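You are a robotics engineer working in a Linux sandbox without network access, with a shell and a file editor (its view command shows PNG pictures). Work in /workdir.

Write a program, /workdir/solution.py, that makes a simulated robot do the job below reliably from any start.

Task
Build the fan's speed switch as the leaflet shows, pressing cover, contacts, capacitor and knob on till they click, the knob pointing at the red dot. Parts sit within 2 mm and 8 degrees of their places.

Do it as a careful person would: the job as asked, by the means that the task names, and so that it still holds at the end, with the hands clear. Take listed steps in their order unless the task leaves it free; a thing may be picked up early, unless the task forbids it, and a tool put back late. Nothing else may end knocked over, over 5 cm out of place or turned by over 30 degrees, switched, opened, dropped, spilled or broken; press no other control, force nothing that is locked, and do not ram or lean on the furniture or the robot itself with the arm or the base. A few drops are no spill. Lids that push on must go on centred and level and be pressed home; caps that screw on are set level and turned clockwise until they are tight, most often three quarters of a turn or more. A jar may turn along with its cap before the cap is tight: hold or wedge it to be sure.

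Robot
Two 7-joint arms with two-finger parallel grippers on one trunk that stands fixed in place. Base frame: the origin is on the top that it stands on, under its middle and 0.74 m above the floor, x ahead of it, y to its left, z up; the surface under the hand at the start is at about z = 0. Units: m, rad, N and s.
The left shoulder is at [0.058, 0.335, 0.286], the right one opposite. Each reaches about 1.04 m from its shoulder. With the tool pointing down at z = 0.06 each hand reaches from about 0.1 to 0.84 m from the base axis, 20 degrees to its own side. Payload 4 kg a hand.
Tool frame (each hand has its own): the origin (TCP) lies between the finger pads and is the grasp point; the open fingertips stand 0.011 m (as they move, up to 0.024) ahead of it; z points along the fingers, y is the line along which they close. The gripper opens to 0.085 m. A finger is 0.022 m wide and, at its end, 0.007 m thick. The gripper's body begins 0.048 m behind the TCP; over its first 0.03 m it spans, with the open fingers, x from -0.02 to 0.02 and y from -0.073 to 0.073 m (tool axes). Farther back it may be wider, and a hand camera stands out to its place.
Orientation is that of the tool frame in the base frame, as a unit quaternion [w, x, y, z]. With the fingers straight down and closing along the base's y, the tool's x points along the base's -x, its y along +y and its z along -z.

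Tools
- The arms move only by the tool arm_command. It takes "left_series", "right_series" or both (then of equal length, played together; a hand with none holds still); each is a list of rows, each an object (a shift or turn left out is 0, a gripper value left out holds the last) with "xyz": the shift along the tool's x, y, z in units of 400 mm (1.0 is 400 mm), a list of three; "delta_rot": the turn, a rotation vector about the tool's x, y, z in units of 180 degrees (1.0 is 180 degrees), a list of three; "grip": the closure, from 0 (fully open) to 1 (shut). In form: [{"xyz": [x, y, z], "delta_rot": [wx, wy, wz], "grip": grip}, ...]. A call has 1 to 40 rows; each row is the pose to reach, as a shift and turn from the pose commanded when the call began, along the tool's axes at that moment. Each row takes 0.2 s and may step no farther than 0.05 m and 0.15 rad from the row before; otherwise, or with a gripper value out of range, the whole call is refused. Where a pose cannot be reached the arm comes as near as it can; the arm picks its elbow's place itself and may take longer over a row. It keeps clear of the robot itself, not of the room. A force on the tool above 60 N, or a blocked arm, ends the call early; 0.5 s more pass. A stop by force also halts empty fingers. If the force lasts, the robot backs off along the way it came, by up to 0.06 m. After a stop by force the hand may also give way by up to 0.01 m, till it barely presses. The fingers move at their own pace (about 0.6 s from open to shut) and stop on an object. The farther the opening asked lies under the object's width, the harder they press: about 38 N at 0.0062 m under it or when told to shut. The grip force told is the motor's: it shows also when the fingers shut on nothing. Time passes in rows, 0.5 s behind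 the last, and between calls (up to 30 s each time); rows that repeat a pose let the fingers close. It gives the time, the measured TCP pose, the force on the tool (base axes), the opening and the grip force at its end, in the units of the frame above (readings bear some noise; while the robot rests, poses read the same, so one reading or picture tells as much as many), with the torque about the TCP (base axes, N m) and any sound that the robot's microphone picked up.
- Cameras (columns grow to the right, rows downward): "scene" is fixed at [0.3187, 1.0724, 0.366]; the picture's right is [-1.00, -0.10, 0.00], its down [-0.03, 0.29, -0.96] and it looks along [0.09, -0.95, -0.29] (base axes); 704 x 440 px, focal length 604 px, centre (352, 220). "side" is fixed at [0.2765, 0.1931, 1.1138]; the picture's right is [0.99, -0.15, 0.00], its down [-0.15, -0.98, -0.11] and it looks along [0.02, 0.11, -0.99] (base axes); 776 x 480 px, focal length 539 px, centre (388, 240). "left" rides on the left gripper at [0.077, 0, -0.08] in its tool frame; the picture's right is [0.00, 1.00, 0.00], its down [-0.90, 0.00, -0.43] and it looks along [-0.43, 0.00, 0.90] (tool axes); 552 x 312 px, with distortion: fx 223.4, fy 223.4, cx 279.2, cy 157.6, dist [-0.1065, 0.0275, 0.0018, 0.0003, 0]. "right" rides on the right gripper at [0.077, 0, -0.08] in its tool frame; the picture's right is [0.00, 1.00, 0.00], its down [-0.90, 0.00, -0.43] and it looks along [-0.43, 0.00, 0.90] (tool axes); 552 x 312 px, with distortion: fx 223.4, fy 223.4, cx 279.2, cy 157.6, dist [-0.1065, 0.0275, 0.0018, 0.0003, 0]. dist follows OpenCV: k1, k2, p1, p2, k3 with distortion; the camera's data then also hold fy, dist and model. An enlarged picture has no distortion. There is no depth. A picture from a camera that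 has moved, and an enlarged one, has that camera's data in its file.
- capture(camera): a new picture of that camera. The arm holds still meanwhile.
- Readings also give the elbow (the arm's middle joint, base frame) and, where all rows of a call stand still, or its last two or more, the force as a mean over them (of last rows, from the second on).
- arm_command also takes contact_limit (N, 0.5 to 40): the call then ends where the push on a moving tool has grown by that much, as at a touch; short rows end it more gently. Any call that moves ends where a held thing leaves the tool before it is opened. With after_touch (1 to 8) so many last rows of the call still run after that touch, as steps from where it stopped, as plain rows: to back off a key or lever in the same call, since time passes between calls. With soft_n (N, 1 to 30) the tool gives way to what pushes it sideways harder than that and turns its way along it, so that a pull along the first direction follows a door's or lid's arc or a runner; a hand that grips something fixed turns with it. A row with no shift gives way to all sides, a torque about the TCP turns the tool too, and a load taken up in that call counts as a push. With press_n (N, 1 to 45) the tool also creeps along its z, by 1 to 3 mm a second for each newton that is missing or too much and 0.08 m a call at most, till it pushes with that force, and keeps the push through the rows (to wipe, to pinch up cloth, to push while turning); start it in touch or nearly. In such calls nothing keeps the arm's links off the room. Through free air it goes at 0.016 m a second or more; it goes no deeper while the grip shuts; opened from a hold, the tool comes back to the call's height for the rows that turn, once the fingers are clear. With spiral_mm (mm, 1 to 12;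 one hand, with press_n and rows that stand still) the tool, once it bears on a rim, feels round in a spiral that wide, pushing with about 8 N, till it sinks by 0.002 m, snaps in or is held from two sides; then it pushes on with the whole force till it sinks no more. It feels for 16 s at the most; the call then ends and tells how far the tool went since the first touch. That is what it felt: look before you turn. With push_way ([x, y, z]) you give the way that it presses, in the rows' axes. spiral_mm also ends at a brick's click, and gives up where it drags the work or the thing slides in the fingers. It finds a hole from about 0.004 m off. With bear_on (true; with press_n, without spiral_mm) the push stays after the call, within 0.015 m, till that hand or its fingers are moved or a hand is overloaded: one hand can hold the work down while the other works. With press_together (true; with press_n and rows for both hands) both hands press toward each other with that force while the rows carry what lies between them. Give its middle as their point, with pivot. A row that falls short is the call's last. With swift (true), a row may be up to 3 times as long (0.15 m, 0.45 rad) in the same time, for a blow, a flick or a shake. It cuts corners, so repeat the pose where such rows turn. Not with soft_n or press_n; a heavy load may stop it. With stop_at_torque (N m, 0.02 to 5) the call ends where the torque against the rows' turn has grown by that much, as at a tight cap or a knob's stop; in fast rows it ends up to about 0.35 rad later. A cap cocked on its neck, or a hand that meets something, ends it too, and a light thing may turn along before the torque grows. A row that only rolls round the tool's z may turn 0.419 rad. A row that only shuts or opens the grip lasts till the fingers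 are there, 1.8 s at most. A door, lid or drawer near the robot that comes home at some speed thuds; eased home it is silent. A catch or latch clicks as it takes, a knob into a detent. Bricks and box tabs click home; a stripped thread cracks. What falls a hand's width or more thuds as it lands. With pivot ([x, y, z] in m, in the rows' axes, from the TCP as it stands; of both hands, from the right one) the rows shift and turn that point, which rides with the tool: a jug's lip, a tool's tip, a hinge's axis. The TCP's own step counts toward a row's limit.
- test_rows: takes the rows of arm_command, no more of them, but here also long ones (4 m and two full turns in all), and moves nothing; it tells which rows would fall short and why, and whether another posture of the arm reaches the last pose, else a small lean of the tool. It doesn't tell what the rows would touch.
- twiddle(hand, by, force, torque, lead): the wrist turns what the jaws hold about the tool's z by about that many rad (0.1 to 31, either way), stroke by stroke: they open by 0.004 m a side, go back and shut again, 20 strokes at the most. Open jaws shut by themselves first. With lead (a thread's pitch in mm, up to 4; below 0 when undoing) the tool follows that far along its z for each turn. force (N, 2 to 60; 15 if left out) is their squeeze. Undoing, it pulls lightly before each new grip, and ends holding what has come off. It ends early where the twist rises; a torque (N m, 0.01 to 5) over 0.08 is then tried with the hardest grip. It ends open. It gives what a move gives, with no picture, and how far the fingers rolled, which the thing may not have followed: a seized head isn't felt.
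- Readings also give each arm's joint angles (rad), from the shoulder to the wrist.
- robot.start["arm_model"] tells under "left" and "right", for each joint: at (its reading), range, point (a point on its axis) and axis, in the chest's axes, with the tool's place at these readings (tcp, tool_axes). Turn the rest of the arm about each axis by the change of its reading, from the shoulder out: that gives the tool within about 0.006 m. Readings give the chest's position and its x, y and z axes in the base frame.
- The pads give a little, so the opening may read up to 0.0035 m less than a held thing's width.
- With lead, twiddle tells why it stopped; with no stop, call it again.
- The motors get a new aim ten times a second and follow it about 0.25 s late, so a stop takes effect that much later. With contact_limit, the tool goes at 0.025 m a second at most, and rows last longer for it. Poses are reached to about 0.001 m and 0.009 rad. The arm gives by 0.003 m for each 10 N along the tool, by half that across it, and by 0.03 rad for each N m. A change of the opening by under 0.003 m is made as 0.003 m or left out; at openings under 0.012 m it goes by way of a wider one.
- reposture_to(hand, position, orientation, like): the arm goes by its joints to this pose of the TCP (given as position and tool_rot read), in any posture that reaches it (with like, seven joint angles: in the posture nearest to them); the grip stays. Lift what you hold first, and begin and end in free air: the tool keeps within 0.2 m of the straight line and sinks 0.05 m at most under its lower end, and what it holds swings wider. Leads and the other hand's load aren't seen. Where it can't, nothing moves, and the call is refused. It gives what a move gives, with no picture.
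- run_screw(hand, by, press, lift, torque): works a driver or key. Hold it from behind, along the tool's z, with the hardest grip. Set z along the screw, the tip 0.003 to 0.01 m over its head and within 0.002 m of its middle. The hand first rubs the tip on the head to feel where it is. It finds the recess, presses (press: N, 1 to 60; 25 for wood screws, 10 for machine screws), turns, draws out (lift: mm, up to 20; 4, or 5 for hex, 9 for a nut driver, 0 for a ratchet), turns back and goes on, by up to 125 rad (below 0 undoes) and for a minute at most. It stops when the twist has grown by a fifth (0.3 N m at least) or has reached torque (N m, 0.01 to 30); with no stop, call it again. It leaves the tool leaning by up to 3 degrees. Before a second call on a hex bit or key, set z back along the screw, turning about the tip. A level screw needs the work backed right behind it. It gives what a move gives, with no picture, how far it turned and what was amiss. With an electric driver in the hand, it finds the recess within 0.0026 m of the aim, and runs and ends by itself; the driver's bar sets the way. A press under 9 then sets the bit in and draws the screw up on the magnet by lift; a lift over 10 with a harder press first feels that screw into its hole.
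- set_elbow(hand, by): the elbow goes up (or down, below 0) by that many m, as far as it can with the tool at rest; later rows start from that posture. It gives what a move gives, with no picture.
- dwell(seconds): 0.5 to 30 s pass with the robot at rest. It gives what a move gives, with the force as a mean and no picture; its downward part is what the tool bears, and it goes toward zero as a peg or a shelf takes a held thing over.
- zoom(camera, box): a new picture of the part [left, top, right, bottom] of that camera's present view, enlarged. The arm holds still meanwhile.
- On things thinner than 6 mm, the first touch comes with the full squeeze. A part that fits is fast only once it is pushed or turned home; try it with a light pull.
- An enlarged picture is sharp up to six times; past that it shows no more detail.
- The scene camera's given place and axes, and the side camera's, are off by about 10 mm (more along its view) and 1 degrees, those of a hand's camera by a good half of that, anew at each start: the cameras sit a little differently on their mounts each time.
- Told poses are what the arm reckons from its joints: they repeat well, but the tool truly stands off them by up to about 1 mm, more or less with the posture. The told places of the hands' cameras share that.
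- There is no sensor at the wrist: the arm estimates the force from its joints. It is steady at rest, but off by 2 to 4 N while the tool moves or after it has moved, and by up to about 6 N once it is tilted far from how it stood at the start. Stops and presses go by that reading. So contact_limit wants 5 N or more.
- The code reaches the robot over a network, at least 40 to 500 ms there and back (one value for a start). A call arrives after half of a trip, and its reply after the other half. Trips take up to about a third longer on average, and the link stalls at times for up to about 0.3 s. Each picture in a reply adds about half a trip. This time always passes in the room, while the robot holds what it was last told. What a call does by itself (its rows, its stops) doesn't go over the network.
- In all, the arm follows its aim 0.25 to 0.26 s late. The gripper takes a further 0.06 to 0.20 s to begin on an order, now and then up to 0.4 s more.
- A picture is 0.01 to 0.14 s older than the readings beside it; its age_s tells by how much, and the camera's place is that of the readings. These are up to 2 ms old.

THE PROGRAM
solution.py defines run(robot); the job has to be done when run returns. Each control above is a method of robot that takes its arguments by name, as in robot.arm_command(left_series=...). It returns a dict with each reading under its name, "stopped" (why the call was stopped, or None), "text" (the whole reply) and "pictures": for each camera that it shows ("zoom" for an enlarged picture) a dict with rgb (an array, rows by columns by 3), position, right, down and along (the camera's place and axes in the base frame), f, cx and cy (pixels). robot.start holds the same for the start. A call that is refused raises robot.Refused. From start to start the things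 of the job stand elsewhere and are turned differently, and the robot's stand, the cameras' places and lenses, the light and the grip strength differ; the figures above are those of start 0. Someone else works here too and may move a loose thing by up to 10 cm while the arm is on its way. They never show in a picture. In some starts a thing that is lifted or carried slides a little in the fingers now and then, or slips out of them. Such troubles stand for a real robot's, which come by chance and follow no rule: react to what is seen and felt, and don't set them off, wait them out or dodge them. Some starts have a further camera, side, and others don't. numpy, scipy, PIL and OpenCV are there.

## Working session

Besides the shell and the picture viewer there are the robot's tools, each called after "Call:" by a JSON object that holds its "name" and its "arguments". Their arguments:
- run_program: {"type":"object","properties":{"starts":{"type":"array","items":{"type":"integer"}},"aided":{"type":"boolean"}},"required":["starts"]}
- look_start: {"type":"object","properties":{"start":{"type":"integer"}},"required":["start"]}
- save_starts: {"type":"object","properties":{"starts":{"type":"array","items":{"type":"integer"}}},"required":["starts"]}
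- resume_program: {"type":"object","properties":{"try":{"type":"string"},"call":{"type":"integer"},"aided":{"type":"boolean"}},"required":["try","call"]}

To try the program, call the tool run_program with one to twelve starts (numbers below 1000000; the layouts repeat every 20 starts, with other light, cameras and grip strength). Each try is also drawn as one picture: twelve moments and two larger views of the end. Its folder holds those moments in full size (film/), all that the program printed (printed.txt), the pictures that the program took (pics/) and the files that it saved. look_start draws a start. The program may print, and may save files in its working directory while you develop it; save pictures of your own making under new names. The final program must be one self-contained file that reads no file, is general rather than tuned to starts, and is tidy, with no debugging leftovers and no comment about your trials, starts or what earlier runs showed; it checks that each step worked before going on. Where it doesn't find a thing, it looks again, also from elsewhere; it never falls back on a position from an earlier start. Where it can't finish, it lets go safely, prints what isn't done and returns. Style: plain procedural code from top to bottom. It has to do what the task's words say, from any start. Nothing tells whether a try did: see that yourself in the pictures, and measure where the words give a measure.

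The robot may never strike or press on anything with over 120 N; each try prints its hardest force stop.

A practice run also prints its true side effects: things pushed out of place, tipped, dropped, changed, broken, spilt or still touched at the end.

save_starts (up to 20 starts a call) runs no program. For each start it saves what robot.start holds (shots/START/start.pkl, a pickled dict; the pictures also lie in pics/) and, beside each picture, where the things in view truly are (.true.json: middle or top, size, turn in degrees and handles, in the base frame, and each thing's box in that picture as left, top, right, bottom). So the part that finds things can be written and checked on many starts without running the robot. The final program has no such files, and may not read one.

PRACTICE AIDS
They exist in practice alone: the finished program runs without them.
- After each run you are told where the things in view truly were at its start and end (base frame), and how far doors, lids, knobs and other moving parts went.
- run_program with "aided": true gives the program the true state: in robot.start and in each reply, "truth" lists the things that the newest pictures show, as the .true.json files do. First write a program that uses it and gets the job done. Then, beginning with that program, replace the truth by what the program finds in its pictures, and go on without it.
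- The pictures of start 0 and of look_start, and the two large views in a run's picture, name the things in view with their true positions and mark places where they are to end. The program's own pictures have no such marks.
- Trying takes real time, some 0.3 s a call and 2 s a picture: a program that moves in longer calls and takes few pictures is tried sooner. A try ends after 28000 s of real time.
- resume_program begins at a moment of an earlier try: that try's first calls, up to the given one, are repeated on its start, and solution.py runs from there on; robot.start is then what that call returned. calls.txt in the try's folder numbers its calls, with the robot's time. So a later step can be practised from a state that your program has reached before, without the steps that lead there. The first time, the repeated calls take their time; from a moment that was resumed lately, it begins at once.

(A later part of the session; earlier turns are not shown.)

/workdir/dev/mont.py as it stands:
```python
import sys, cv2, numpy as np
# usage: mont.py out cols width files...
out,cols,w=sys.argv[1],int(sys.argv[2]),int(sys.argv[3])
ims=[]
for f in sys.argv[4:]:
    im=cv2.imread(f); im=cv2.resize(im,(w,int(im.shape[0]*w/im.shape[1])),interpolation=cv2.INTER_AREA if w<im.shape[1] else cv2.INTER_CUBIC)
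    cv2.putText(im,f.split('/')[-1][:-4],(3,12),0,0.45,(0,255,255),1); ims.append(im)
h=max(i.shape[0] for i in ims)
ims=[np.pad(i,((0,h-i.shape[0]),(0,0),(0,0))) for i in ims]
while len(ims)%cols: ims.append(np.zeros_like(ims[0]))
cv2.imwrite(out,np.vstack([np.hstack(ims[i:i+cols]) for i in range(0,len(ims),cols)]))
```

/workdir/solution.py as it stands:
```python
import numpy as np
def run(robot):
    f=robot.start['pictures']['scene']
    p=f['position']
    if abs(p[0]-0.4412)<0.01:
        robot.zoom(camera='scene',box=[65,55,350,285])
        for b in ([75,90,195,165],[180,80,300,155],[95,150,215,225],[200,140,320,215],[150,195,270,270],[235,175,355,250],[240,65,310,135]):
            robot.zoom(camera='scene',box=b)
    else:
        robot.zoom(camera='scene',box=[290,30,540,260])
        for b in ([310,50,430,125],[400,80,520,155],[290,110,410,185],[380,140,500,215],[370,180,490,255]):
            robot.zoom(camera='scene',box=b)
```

View /workdir/dev/m.png

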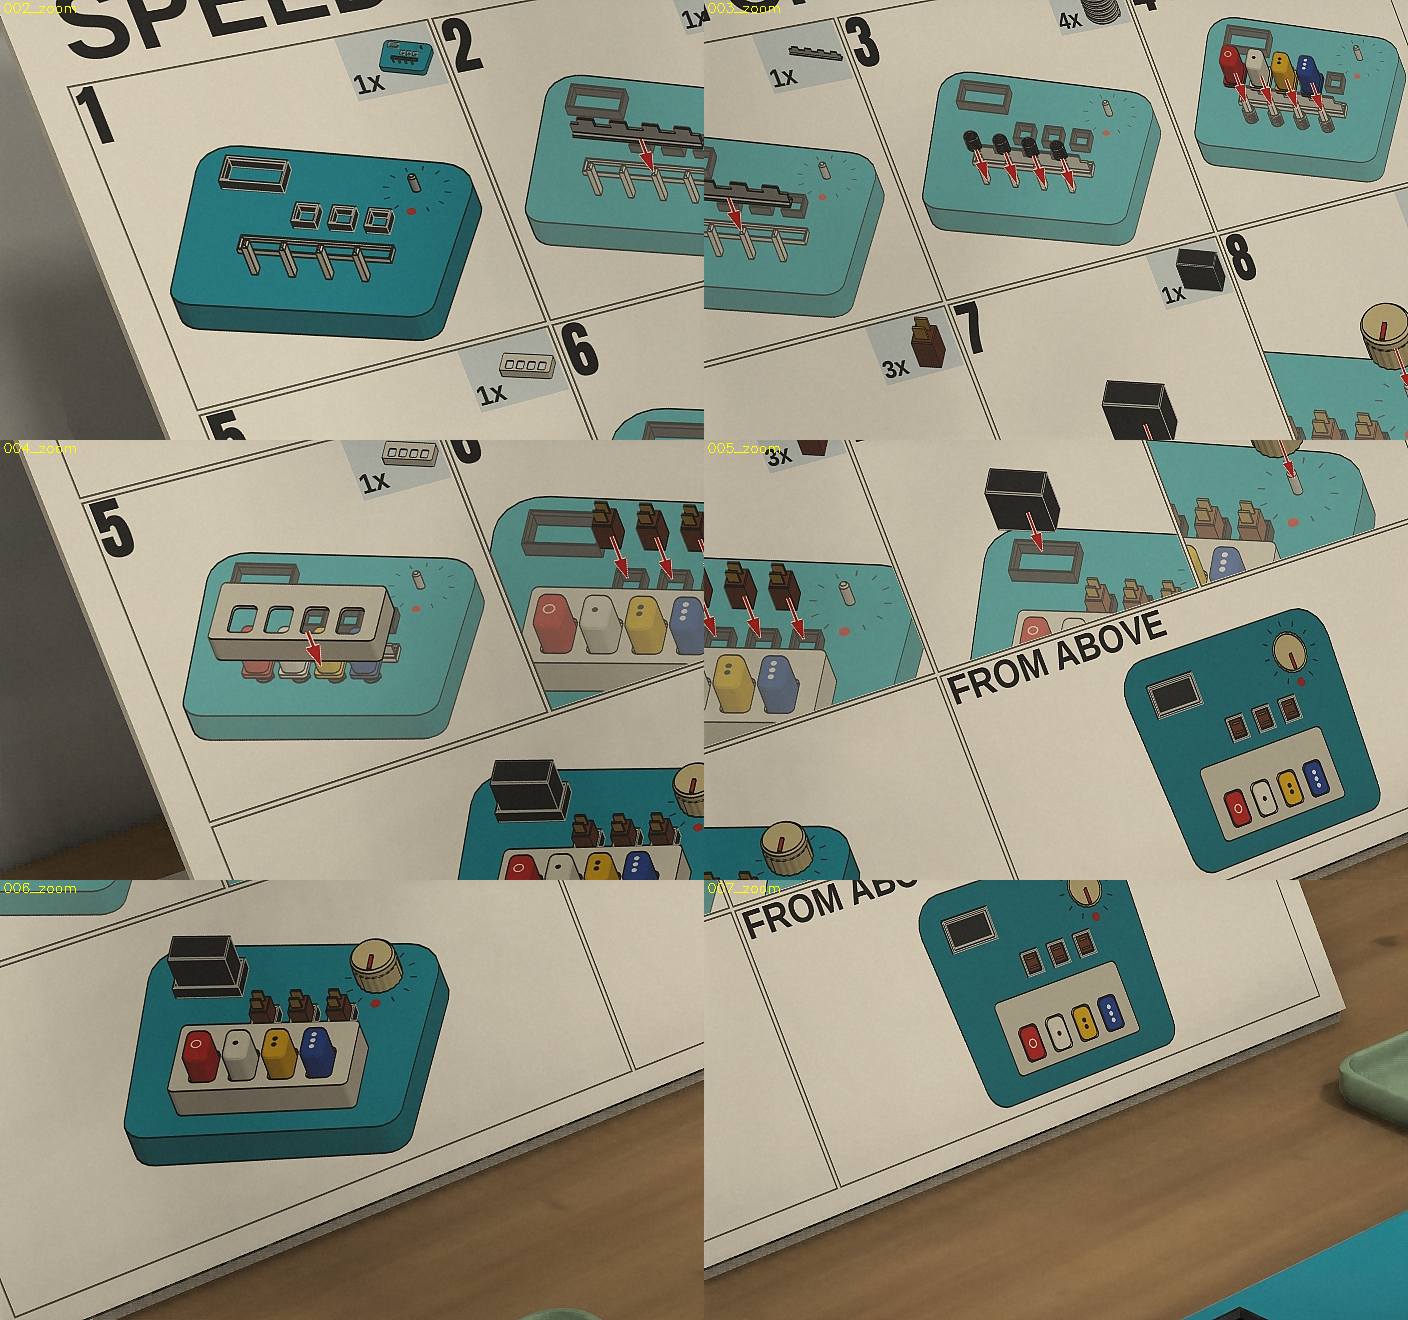

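View /workdir/dev/m2.png

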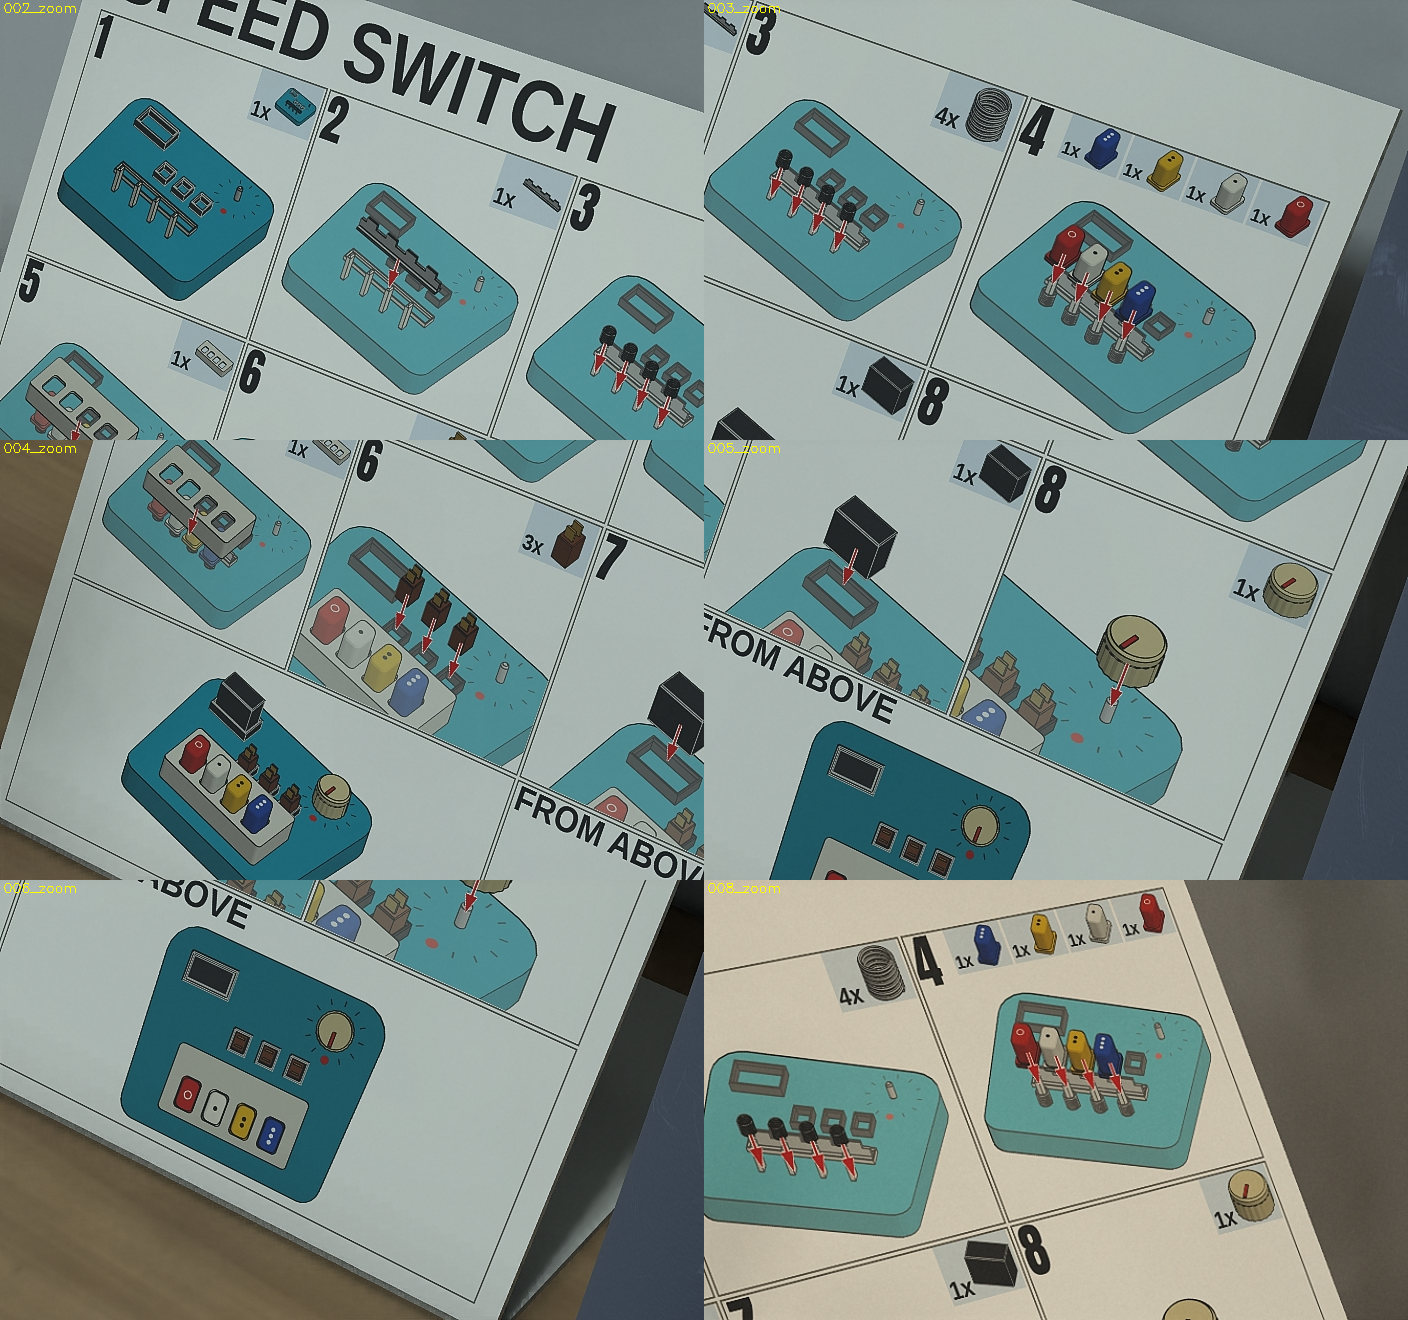

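```bash
cd /workdir; cat > dev/x_lib0.py <<'E'
import numpy as np, time, os, pickle
from scipy.spatial.transform import Rotation as Rot
def tool(r,h):
    q=r[h+'_tool_rot']; return np.array(r[h+'_position']), Rot.from_quat([q[1],q[2],q[3],q[0]]).as_matrix()
def down(heading,tilt=0):
    c,s=np.cos(heading),np.sin(heading)
    R=np.array([[-c,-s,0],[-s,c,0],[0,0,-1.]])
    return R@Rot.from_rotvec([0,tilt,0]).as_matrix()
S={}
def goto(robot,h,p,R,grip=None,step=0.04,hold=1,**kw):
    p0,R0=tool(S['r'],h)
    d=R0.T@(np.array(p)-p0); w=Rot.from_matrix(R0.T@R).as_rotvec()
    n=int(max(1,np.ceil(np.linalg.norm(d)/step),np.ceil(np.linalg.norm(w)/0.13)))
    rows=[]
    for i in list(range(1,n+1))+[n]*hold:
        row={'xyz':list(d*i/n/0.4),'delta_rot':list(w*i/n/np.pi)}
        if grip is not None: row['grip']=grip
        rows.append(row)
    t=time.time()
    S['r']=r=robot.arm_command(**{h+'_series':rows},**kw)
    p1,R1=tool(r,h)
    print('goto',np.round(p,4),'err mm',np.round((p1-p)*1e3,2),'rot',np.round(Rot.from_matrix(R1@R.T).as_rotvec(),4),'F',r[h+'_ft_force'],'open',r[h+'_opening'],r['stopped'],list(r['pictures']),'q',r[h+'_joint angles'],'%.1fs'%(time.time()-t), 't',r['time'])
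    return r
CAMP=np.array([0.077,0,-0.08]); 
def camR():
    a=np.array([-0.4305,0,0.9026]); rt=np.array([0,1.,0]); return np.stack([rt,np.cross(a,rt),a],1)
def zoomat(robot,h,pt,size):
    p,R=tool(S['r'],h); c=(R@camR()).T@(np.array(pt)-p-R@CAMP)
    x,y=c[:2]/c[2]; r2=x*x+y*y; k=1-0.1065*r2+0.0275*r2*r2
    u,v=279.2+223.4*x*k,157.6+223.4*y*k
    hh=max(26,min(156,223.4*size/c[2]/2)); hw=hh*552/312
    u=np.clip(u,hw,552-hw); v=np.clip(v,hh,312-hh)
    t=time.time()
    z=robot.zoom(camera=h,box=[int(round(u-hw)),int(round(v-hh)),int(round(u+hw)),int(round(v+hh))])
    print('zoom',z['text'],{k:v for k,v in z['pictures']['zoom'].items() if k!='rgb'},z['pictures']['zoom']['rgb'].shape,[k for k in z if k not in('pictures','text')],'%.1fs'%(time.time()-t))
    return z
E
cat dev/x_lib0.py > solution.py; cat >> solution.py <<'E'
def run(robot):
    print(os.getcwd(), os.listdir('.'), os.path.exists('/workdir/dev'), [a for a in dir(robot) if not a.startswith('_')])
    S['r']=robot.start
    T=robot.start['truth']; foot=[t for t in T if 'foot' in t['name']][0]
    c=np.array(foot['centre']); yaw=np.radians(foot['yaw'])
    h='left'
    hd=yaw+np.pi/2
    u=np.array([np.cos(hd),np.sin(hd),0])
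    r=goto(robot,h,c+[0,0,0.15]-0.03*u,down(hd)); print(r['text'])
    r=goto(robot,h,c+[0,0,0.15]-0.03*u,down(hd))
    r=goto(robot,h,c+[0,0,0.15]-0.03*u,down(hd))
    zoomat(robot,h,c,0.17)
    r=robot.capture(camera=h); print(r['text'], list(r))
    r=goto(robot,h,c+[0,0,0.07],down(hd))
    r=goto(robot,h,c+[0,0,0.07],down(hd))
    zoomat(robot,h,c,0.1)
    zoomat(robot,h,c,0.03)
    for d in ([0.0005,0,0],[0.001,0,0],[0.001,0.0005,0],[0,0,0]):
        r=goto(robot,h,c+[0,0,0.07]+d,down(hd))
    r=robot.dwell(seconds=1); print(r['text'])
    for g in (0.5,0.8,1.0):
        r=goto(robot,h,c+[0,0,0.07],down(hd),grip=g,hold=4)
        p,R=tool(r,h)
        zoomat(robot,h,p+R@[0,0,0.01],0.05)
E
```

```text
(no output)
```

Call:
{"name": "run_program", "arguments": {"starts": [0], "aided": true}}

```text
start 0: the program ran to its end; ended at 21 s after 20 calls; force stops 0; side effects: none; picture: runs/004_start0/film.png
truly, at the start (base frame, m): weighted fan foot middle [0.346, 0.22, 0.025], turned -131.0 degrees; key spring middle [0.536, 0.464, 0.011], turned -118.0 degrees; red switch key middle [0.549, 0.357, 0.017], turned -118.0 degrees; key spring middle [0.515, 0.426, 0.011], turned -118.0 degrees; white switch key middle [0.59, 0.435, 0.017], turned -118.0 degrees; key spring middle [0.494, 0.387, 0.011], turned -118.0 degrees; yellow switch key middle [0.528, 0.319, 0.017], turned -118.0 degrees; key spring middle [0.473, 0.348, 0.011], turned -118.0 degrees; blue switch key middle [0.57, 0.396, 0.017], turned -118.0 degrees; latch bar middle [0.622, 0.343, 0.012], turned -118.0 degrees; contact block middle [0.211, 0.115, 0.016], turned -135.0 degrees; contact block middle [0.172, 0.076, 0.016], turned -135.0 degrees; contact block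 middle [0.132, 0.036, 0.016], turned -135.0 degrees; switch cover middle [0.265, -0.018, 0.014], turned -135.0 degrees; capacitor middle [0.243, 0.067, 0.019], turned -135.0 degrees; timer knob middle [0.18, 0.005, 0.013], turned -135.0 degrees
truly, at the end (base frame, m): weighted fan foot middle [0.346, 0.22, 0.025], turned -131.0 degrees; key spring middle [0.536, 0.464, 0.011], turned -118.0 degrees; red switch key middle [0.549, 0.357, 0.017], turned -118.0 degrees; key spring middle [0.515, 0.426, 0.011], turned -118.0 degrees; white switch key middle [0.59, 0.435, 0.017], turned -118.0 degrees; key spring middle [0.494, 0.387, 0.011], turned -118.0 degrees; yellow switch key middle [0.528, 0.319, 0.017], turned -118.0 degrees; key spring middle [0.473, 0.348, 0.011], turned -118.0 degrees; blue switch key middle [0.57, 0.396, 0.017], turned -118.0 degrees; latch bar middle [0.622, 0.343, 0.012], turned -118.0 degrees; contact block middle [0.211, 0.115, 0.016], turned -135.0 degrees; contact block middle [0.172, 0.076, 0.016], turned -135.0 degrees; contact block middle [0.132, 0.036, 0.016], turned -135.0 degrees; switch cover middle [0.265, -0.018, 0.014], turned -135.0 degrees; capacitor middle [0.243, 0.067, 0.019], turned -135.0 degrees; timer knob middle [0.18, 0.005, 0.013], turned -135.0 degrees
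 -0.03, 2.257, 0.017, 0.513, -2.805] 0.9s t 13.3
time: 15.0
left_position: [0.3464, 0.22, 0.0946]
left_tool_rot: [0.0, 0.35, 0.937, -0.002]
left_ft_force: [0.5, -0.7, 1.0]
left_mean force: [0.52, -0.73, 0.91]
left_moment: [0.14, 0.15, -0.05]
left_opening: 0.0851
left_finger_force: 0.1
left_joint angles: [0.335, 0.374, -0.03, 2.257, 0.017, 0.513, -2.805]
left_elbow: [0.2059, 0.285, 0.6782]
right_position: [0.3736, -0.3357, 0.2442]
right_tool_rot: [0.001, 0.001, 1.0, 0.001]
right_ft_force: [0.0, 0.0, 0.1]
right_mean force: [0.07, -0.03, -0.02]
right_moment: [0.01, 0.0, -0.01]
right_opening: 0.0851
right_finger_force: 0.0
right_joint angles: [-2.14, -0.82, -1.232, 1.958, -0.764, 1.539, -2.066]
right_elbow: [0.2201, -0.062, 0.5678]
chest position: [0.0001, -0.0001, 0.2858]
chest axes: [[1.0, 0.0, 0.0], [0.0, 1.0, 0.0], [0.0, 0.0, 1.0]]
goto [0.346 0.22  0.095] err mm [-0.1 -0.1  0.7] rot [-0.0021 -0.0056  0.0006] F [0.4, -0.4, 0.8] open 0.0422 None [] q [0.342, 0.365, -0.028, 2.262, 0.019, 0.508, -2.81] 1.2s t 16.7
zoom 3.07 times; it has an f, cx and cy of its own {'position': array([0.2869, 0.27  , 0.1754]), 'right': array([0.6559, 0.7549, 0.0014]), 'down': array([ 0.6793, -0.591 ,  0.4352]), 'along': array([ 0.3293, -0.2845, -0.9003]), 'f': 685.9, 'cx': 275.1, 'cy': -31.6, 'age_s': 0.018} (315, 552, 3) ['stopped', '3.07 times; it has an f, cx and cy of its own', 'truth'] 0.6s
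goto [0.346 0.22  0.095] err mm [-0.2 -0.3 -0.7] rot [0.0058 0.0042 0.0006] F [1.0, -0.8, 1.4] open 0.0173 None [] q [0.349, 0.374, -0.023, 2.253, 0.024, 0.522, -2.817] 1.2s t 18.7
zoom 3.07 times; it has an f, cx and cy of its own {'position': array([0.2878, 0.2693, 0.1753]), 'right': array([0.6558, 0.7549, 0.0013]), 'down': array([ 0.6833, -0.5943,  0.4242]), 'along': array([ 0.321 , -0.2773, -0.9056]), 'f': 685.9, 'cx': 275.1, 'cy': -31.6, 'age_s': 0.048} (315, 552, 3) ['stopped', '3.07 times; it has an f, cx and cy of its own', 'truth'] 0.6s
goto [0.346 0.22  0.095] err mm [-0.3  0.9  0.5] rot [-0.0023  0.0051  0.0006] F [1.1, -0.8, 0.3] open 0.0 None [] q [0.333, 0.37, -0.03, 2.257, 0.014, 0.518, -2.8] 1.8s t 20.9
zoom 3.07 times; it has an f, cx and cy of its own {'position': array([0.2876, 0.271 , 0.1757]), 'right': array([ 0.6559,  0.7548, -0.0047]), 'down': array([ 0.6828, -0.5908,  0.4297]), 'along': array([ 0.3216, -0.2852, -0.903 ]), 'f': 685.9, 'cx': 275.1, 'cy': -31.6, 'age_s': 0.04} (315, 552, 3) ['stopped', '3.07 times; it has an f, cx and cy of its own', 'truth'] 0.6s
```

```bash
cd /workdir; grep -v '^\(left_\|right_\|chest\|time\)' runs/004_start0/printed.txt | cut -c1-330 | head -32; ls runs/004_start0/pics; cat runs/004_start0/calls.txt | tr '\n' ';'; python3 dev/mont.py dev/m.png 2 700 $(ls runs/004_start0/pics/*zoom.png)
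```

```text
/workdir/runs/004_start0 ['.link', 'solution.py', 'printed.txt', 'pics'] True ['Refused', 'start']
goto [0.3234 0.2397 0.175 ] err mm [-0.46 -0.18  0.1 ] rot [-0.0026 -0.0012 -0.002 ] F [0.9, 0.6, 1.3] open 0.0851 None [] q [0.283, 0.126, -0.045, 2.215, 0.005, 0.799, -2.756] 2.2s t 2.9
left joints allow a turn about the tool's z of: [6.283, -0.349]
goto [0.3234 0.2397 0.175 ] err mm [0.94 0.12 0.3 ] rot [0.0044 0.0005 0.0006] F [0.2, -0.2, 1.3] open 0.0851 None [] q [0.288, 0.129, -0.045, 2.21, 0.014, 0.805, -2.768] 0.8s t 4.0
goto [0.3234 0.2397 0.175 ] err mm [-0.56  0.32 -0.7 ] rot [-0.0044 -0.0005  0.0006] F [1.4, -1.2, 1.4] open 0.0851 None [] q [0.281, 0.126, -0.045, 2.218, 0.003, 0.798, -2.752] 0.8s t 5.0
zoom 1.98 times; it has an f, cx and cy of its own {'position': array([0.2644, 0.2904, 0.2544]), 'right': array([ 0.656 ,  0.7547, -0.0029]), 'down': array([ 0.681 , -0.5903,  0.4332]), 'along': array([ 0.3253, -0.2862, -0.9013]), 'f': 442.4, 'cx': 275.3, 'cy': 161.2, 'age_s': 0.049} (315, 552, 3) ['stopped', '1.98 times; it has
taken ['stopped', 'text', 'taken', 'truth', 'pictures']
goto [0.346 0.22  0.095] err mm [ 0.2 -0.6 -0.6] rot [ 0.0051  0.0023 -0.002 ] F [0.1, -1.3, 0.5] open 0.0851 None [] q [0.347, 0.374, -0.026, 2.253, 0.026, 0.52, -2.819] 1.2s t 7.2
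goto [0.346 0.22  0.095] err mm [ 0.4 -0.1  0.5] rot [-0.003   0.0033  0.0006] F [0.1, -0.9, 0.3] open 0.0851 None [] q [0.335, 0.37, -0.031, 2.255, 0.017, 0.518, -2.805] 0.8s t 8.3
zoom 2.27 times; it has an f, cx and cy of its own {'position': array([0.288 , 0.2703, 0.1756]), 'right': array([ 0.656 ,  0.7547, -0.0033]), 'down': array([ 0.6821, -0.591 ,  0.4306]), 'along': array([ 0.323 , -0.2847, -0.9026]), 'f': 507.2, 'cx': 276.6, 'cy': 143.6, 'age_s': 0.019} (315, 552, 3) ['stopped', '2.27 times; it has
zoom 5.97 times; it has an f, cx and cy of its own {'position': array([0.288 , 0.2702, 0.1756]), 'right': array([ 0.656 ,  0.7547, -0.0033]), 'down': array([ 0.6821, -0.5911,  0.4305]), 'along': array([ 0.3229, -0.2847, -0.9027]), 'f': 1332.6, 'cx': 277.0, 'cy': 125.0, 'age_s': 0.043} (315, 552, 3) ['stopped', '5.97 times; it ha
goto [0.3465 0.22   0.095 ] err mm [-0.2  0.9  0.6] rot [-0.0028 -0.0075  0.0006] F [0.1, -0.9, 0.3] open 0.0851 None [] q [0.339, 0.365, -0.028, 2.264, 0.023, 0.506, -2.81] 0.8s t 10.0
goto [0.347 0.22  0.095] err mm [-0.8 -0.1 -0.7] rot [ 0.0077  0.0035 -0.002 ] F [0.5, -0.7, 1.0] open 0.0851 None [] q [0.351, 0.375, -0.023, 2.253, 0.028, 0.52, -2.82] 0.7s t 11.1
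goto [0.347  0.2205 0.095 ] err mm [ 0.3 -0.3  0.5] rot [-0.0019  0.0007  0.0006] F [-0.1, -0.7, 0.2] open 0.0851 None [] q [0.333, 0.372, -0.03, 2.253, 0.017, 0.518, -2.803] 1.0s t 12.2
goto [0.346 0.22  0.095] err mm [ 0.3  0.  -0.5] rot [-0.0037  0.0014  0.0006] F [0.5, -0.8, 0.8] open 0.0851 None [] q [0.337, 0.374, -0.03, 2.257, 0.017, 0.513, -2.805] 0.9s t 13.3
goto [0.346 0.22  0.095] err mm [-0.1 -0.1  0.7] rot [-0.0021 -0.0056  0.0006] F [0.4, -0.4, 0.8] open 0.0422 None [] q [0.342, 0.365, -0.028, 2.262, 0.019, 0.508, -2.81] 1.2s t 16.7
zoom 3.07 times; it has an f, cx and cy of its own {'position': array([0.2869, 0.27  , 0.1754]), 'right': array([0.6559, 0.7549, 0.0014]), 'down': array([ 0.6793, -0.591 ,  0.4352]), 'along': array([ 0.3293, -0.2845, -0.9003]), 'f': 685.9, 'cx': 275.1, 'cy': -31.6, 'age_s': 0.018} (315, 552, 3) ['stopped', '3.07 times; it has an
goto [0.346 0.22  0.095] err mm [-0.2 -0.3 -0.7] rot [0.0058 0.0042 0.0006] F [1.0, -0.8, 1.4] open 0.0173 None [] q [0.349, 0.374, -0.023, 2.253, 0.024, 0.522, -2.817] 1.2s t 18.7
zoom 3.07 times; it has an f, cx and cy of its own {'position': array([0.2878, 0.2693, 0.1753]), 'right': array([0.6558, 0.7549, 0.0013]), 'down': array([ 0.6833, -0.5943,  0.4242]), 'along': array([ 0.321 , -0.2773, -0.9056]), 'f': 685.9, 'cx': 275.1, 'cy': -31.6, 'age_s': 0.048} (315, 552, 3) ['stopped', '3.07 times; it has an
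goto [0.346 0.22  0.095] err mm [-0.3  0.9  0.5] rot [-0.0023  0.0051  0.0006] F [1.1, -0.8, 0.3] open 0.0 None [] q [0.333, 0.37, -0.03, 2.257, 0.014, 0.518, -2.8] 1.8s t 20.9
zoom 3.07 times; it has an f, cx and cy of its own {'position': array([0.2876, 0.271 , 0.1757]), 'right': array([ 0.6559,  0.7548, -0.0047]), 'down': array([ 0.6828, -0.5908,  0.4297]), 'along': array([ 0.3216, -0.2852, -0.903 ]), 'f': 685.9, 'cx': 275.1, 'cy': -31.6, 'age_s': 0.04} (315, 552, 3) ['stopped', '3.07 times; it has 
000_left.json
000_left.png
000_right.json
000_right.png
000_scene.json
000_scene.png
000_side.json
000_side.png
005_zoom.json
005_zoom.png
006_left.json
006_left.png
009_zoom.json
009_zoom.png
010_zoom.json
010_zoom.png
019_zoom.json
019_zoom.png
021_zoom.json
021_zoom.png
023_zoom.json
023_zoom.png
1 2.9 s arm_command;2 4.0 s arm_command;3 5.0 s arm_command;4 5.2 s zoom;5 5.6 s capture;6 7.2 s arm_command;7 8.3 s arm_command;8 8.5 s zoom;9 8.8 s zoom;10 10.0 s arm_command;11 11.1 s arm_command;12 12.2 s arm_command;13 13.3 s arm_command;14 15.0 s dwell;15 16.7 s arm_command;16 16.9 s zoom;17 18.7 s arm_command;18 19.1 s zoom;19 20.9 s arm_command;20 21.1 s zoom;
```

View /workdir/dev/m.png

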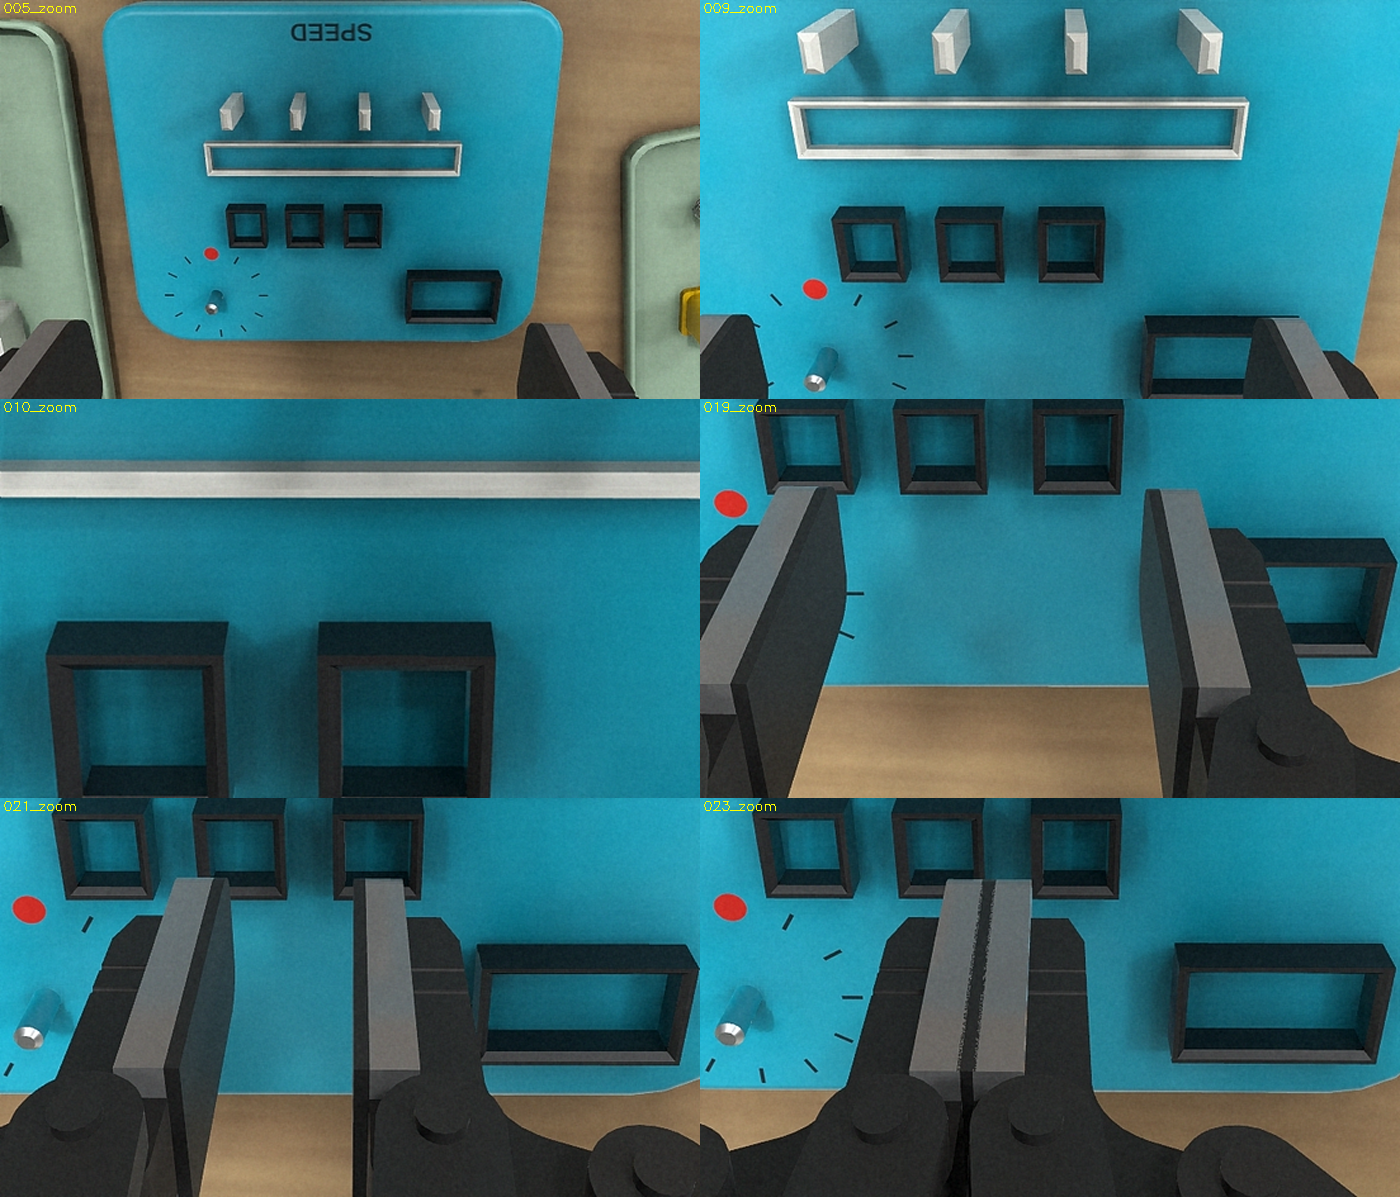

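```bash
cd /workdir; cat dev/x_lib0.py > solution.py; cat >> solution.py <<'E'
def run(robot):
    S['r']=robot.start
    T=robot.start['truth']; foot=[t for t in T if 'foot' in t['name']][0]
    c=np.array(foot['centre']); yaw=np.radians(foot['yaw'])
    h='left'
    hd=yaw+np.pi
    C=list(tool(robot.start,h))
    def go(p,R,hold=1,n=None,tag='',**kw):
        p0,R0=C
        d=R0.T@(np.array(p)-p0); w=Rot.from_matrix(R0.T@R).as_rotvec()
        n=n or int(max(1,np.ceil(np.linalg.norm(d)/0.04),np.ceil(np.linalg.norm(w)/0.13)))
        rows=[{'xyz':list(d*i/n/0.4),'delta_rot':list(w*i/n/np.pi)} for i in list(range(1,n+1))+[n]*hold]
        r=robot.arm_command(**{h+'_series':rows},**kw); C[:]=np.array(p),R
        p1,R1=tool(r,h)
        print(tag,np.round((p-P)*1e3,1),'err',np.round((p1-p)*1e3,1),np.round(Rot.from_matrix(R1@R.T).as_rotvec()*1e3),r[h+'_ft_force'],r[h+'_joint angles'])
    P=c+[0,0,0.1]; R=down(hd)
    go(P,R); go(P,R); go(P,R,hold=8); go(P,R)
    for i in range(1,7): go(P+[0.0003*i,0,0],R)
    for i in range(5,-4,-1): go(P+[0.0003*i,0,0],R)
    for i in range(1,6): go(P+[0,0.0005*i,0],R)
    for i in range(1,6): go(P+[0,0,-0.002*i],R)
    for k in range(2):
        go(P+[0,0,0.02],R); go(P,R,tag='from above')
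    go(P+[0,0,0.02],R); go(P,R,n=10,tag='slow from above')
    go(P+[0,0,0.02],R); go(P,R,contact_limit=8,tag='cl from above')
    go(P+[0,0,-0.02],R); go(P,R,tag='from below')
    go(P+[0.02,0,0],R); go(P,R,tag='from +x')
    go(P+[0,0.02,0],R); go(P,R,tag='from +y')
    go(P+[0,-0.02,0],R); go(P,R,tag='from -y')
    for dx,dy in ((0.5,0),(1,0),(0,0.5),(0,1),(-0.5,-0.5)):
        Q=P+[dx*1e-3,dy*1e-3,0]
        go(Q+[0,0,0.006],R); go(Q,R,tag='   above6')
E
```

```text
(no output)
```

Call:
{"name": "run_program", "arguments": {"starts": [0], "aided": true}}

```text
start 0: the program ran to its end; ended at 70 s after 55 calls; force stops 0; side effects: none; picture: runs/005_start0/film.png
truly, at the start (base frame, m): weighted fan foot middle [0.346, 0.22, 0.025], turned -131.0 degrees; key spring middle [0.536, 0.464, 0.011], turned -118.0 degrees; red switch key middle [0.549, 0.357, 0.017], turned -118.0 degrees; key spring middle [0.515, 0.426, 0.011], turned -118.0 degrees; white switch key middle [0.59, 0.435, 0.017], turned -118.0 degrees; key spring middle [0.494, 0.387, 0.011], turned -118.0 degrees; yellow switch key middle [0.528, 0.319, 0.017], turned -118.0 degrees; key spring middle [0.473, 0.348, 0.011], turned -118.0 degrees; blue switch key middle [0.57, 0.396, 0.017], turned -118.0 degrees; latch bar middle [0.622, 0.343, 0.012], turned -118.0 degrees; contact block middle [0.211, 0.115, 0.016], turned -135.0 degrees; contact block middle [0.172, 0.076, 0.016], turned -135.0 degrees; contact block middle [0.132, 0.036, 0.016], turned -135.0 degrees; switch cover middle [0.265, -0.018, 0.014], turned -135.0 degrees; capacitor middle [0.243, 0.067, 0.019], turned -135.0 degrees; timer knob middle [0.18, 0.005, 0.013], turned -135.0 degrees
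truly, at the end (base frame, m): weighted fan foot middle [0.346, 0.22, 0.025], turned -131.0 degrees; key spring middle [0.536, 0.464, 0.011], turned -118.0 degrees; red switch key middle [0.549, 0.357, 0.017], turned -118.0 degrees; key spring middle [0.515, 0.426, 0.011], turned -118.0 degrees; white switch key middle [0.59, 0.435, 0.017], turned -118.0 degrees; key spring middle [0.494, 0.387, 0.011], turned -118.0 degrees; yellow switch key middle [0.528, 0.319, 0.017], turned -118.0 degrees; key spring middle [0.473, 0.348, 0.011], turned -118.0 degrees; blue switch key middle [0.57, 0.396, 0.017], turned -118.0 degrees; latch bar middle [0.622, 0.343, 0.012], turned -118.0 degrees; contact block middle [0.211, 0.115, 0.016], turned -135.0 degrees; contact block middle [0.172, 0.076, 0.016], turned -135.0 degrees; contact block middle [0.132, 0.036, 0.016], turned -135.0 degrees; switch cover middle [0.265, -0.018, 0.014], turned -135.0 degrees; capacitor middle [0.243, 0.067, 0.019], turned -135.0 degrees; timer knob middle [0.18, 0.005, 0.013], turned -135.0 degrees
 1.6] [1.262, 1.306, 2.012, 2.248, -1.084, 1.728, -2.911]
 [ 0.  0. 20.] err [ 0.3 -0.2  0. ] [-2. -1. -1.] [0.1, 0.3, -1.3] [1.271, 1.267, 2.049, 2.217, -1.035, 1.742, -2.927]
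cl from above [0. 0. 0.] err [ 0.5 -0.3 -0.5] [ 0.  0. -1.] [0.2, -0.7, 1.0] [1.26, 1.311, 2.016, 2.248, -1.086, 1.735, -2.908]
 [  0.   0. -20.] err [-0.1  0.4 -0.6] [ 0.  0. -1.] [1.9, -1.3, 1.3] [1.253, 1.346, 1.974, 2.278, -1.136, 1.717, -2.894]
from below [0. 0. 0.] err [ 0.4 -0.6  0.3] [-2. -1. -1.] [1.4, -0.9, -1.1] [1.264, 1.306, 2.012, 2.248, -1.084, 1.728, -2.911]
 [20.  0.  0.] err [ 0.2 -0.1 -0.3] [ 0.  0. -1.] [-0.3, -0.5, -0.1] [1.229, 1.311, 1.983, 2.192, -1.115, 1.737, -2.939]
from +x [0. 0. 0.] err [-0.1 -0.7  0. ] [-1. -3. -1.] [2.8, -0.4, -0.3] [1.262, 1.311, 2.018, 2.25, -1.086, 1.735, -2.906]
 [ 0. 20.  0.] err [ 0.3 -0.3 -0.5] [-2. -1. -1.] [0.4, -2.1, 0.3] [1.21, 1.288, 2.011, 2.267, -1.072, 1.705, -2.84]
from +y [0. 0. 0.] err [ 0.4 -0.2 -0.5] [ 1. -2. -1.] [0.8, -0.4, -0.1] [1.262, 1.309, 2.014, 2.248, -1.086, 1.73, -2.909]
 [  0. -20.   0.] err [-0.2  0.4 -0.6] [ 1. -2. -1.] [0.2, -0.5, 0.8] [1.309, 1.326, 2.016, 2.227, -1.1, 1.754, -2.978]
from -y [0. 0. 0.] err [-0.3 -0.2 -0.3] [-2. -1. -1.] [0.8, -2.1, 0.4] [1.264, 1.304, 2.011, 2.25, -1.084, 1.724, -2.911]
 [0.5 0.  6. ] err [ 0.3 -0.2  0.1] [-2. -1. -1.] [0.7, -0.3, -0.1] [1.26, 1.302, 2.03, 2.238, -1.072, 1.742, -2.909]
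   above6 [0.5 0.  0. ] err [ 0.3 -0.1 -0.1] [ 0.  0. -1.] [1.0, 0.2, 2.2] [1.258, 1.312, 2.018, 2.246, -1.086, 1.737, -2.906]
 [1. 0. 6.] err [ 0.6  0.2 -0.3] [-2. -1. -1.] [0.6, -0.5, -0.2] [1.258, 1.3, 2.026, 2.236, -1.073, 1.74, -2.911]
   above6 [1. 0. 0.] err [ 0.7  0.2 -0.5] [ 1. -2. -1.] [0.6, -0.7, 2.0] [1.257, 1.312, 2.014, 2.244, -1.087, 1.735, -2.908]
 [0.  0.5 6. ] err [ 0.7 -0.2 -0.7] [-2. -1. -1.] [1.6, -1.1, -1.0] [1.26, 1.299, 2.026, 2.239, -1.072, 1.738, -2.909]
   above6 [0.  0.5 0. ] err [ 0.1 -0.1 -0.3] [ 0.  0. -1.] [1.1, -1.4, 0.7] [1.258, 1.309, 2.016, 2.248, -1.084, 1.733, -2.906]
 [0. 1. 6.] err [-0.2 -0.7  0. ] [-2. -1. -1.] [0.6, -0.9, -0.6] [1.262, 1.297, 2.028, 2.241, -1.07, 1.737, -2.909]
   above6 [0. 1. 0.] err [ 0.1  0.4 -0.2] [ 0.  0. -1.] [1.0, -1.0, 1.1] [1.258, 1.307, 2.016, 2.25, -1.082, 1.73, -2.904]
 [-0.5 -0.5  6. ] err [ 0.4 -0.5 -0.1] [-2. -1. -1.] [1.2, 0.1, -0.6] [1.265, 1.297, 2.026, 2.239, -1.07, 1.737, -2.915]
   above6 [-0.5 -0.5  0. ] err [ 0.4 -0.2 -0.4] [-2. -1. -1.] [0.9, -0.5, 1.2] [1.264, 1.309, 2.014, 2.25, -1.086, 1.73, -2.911]
```

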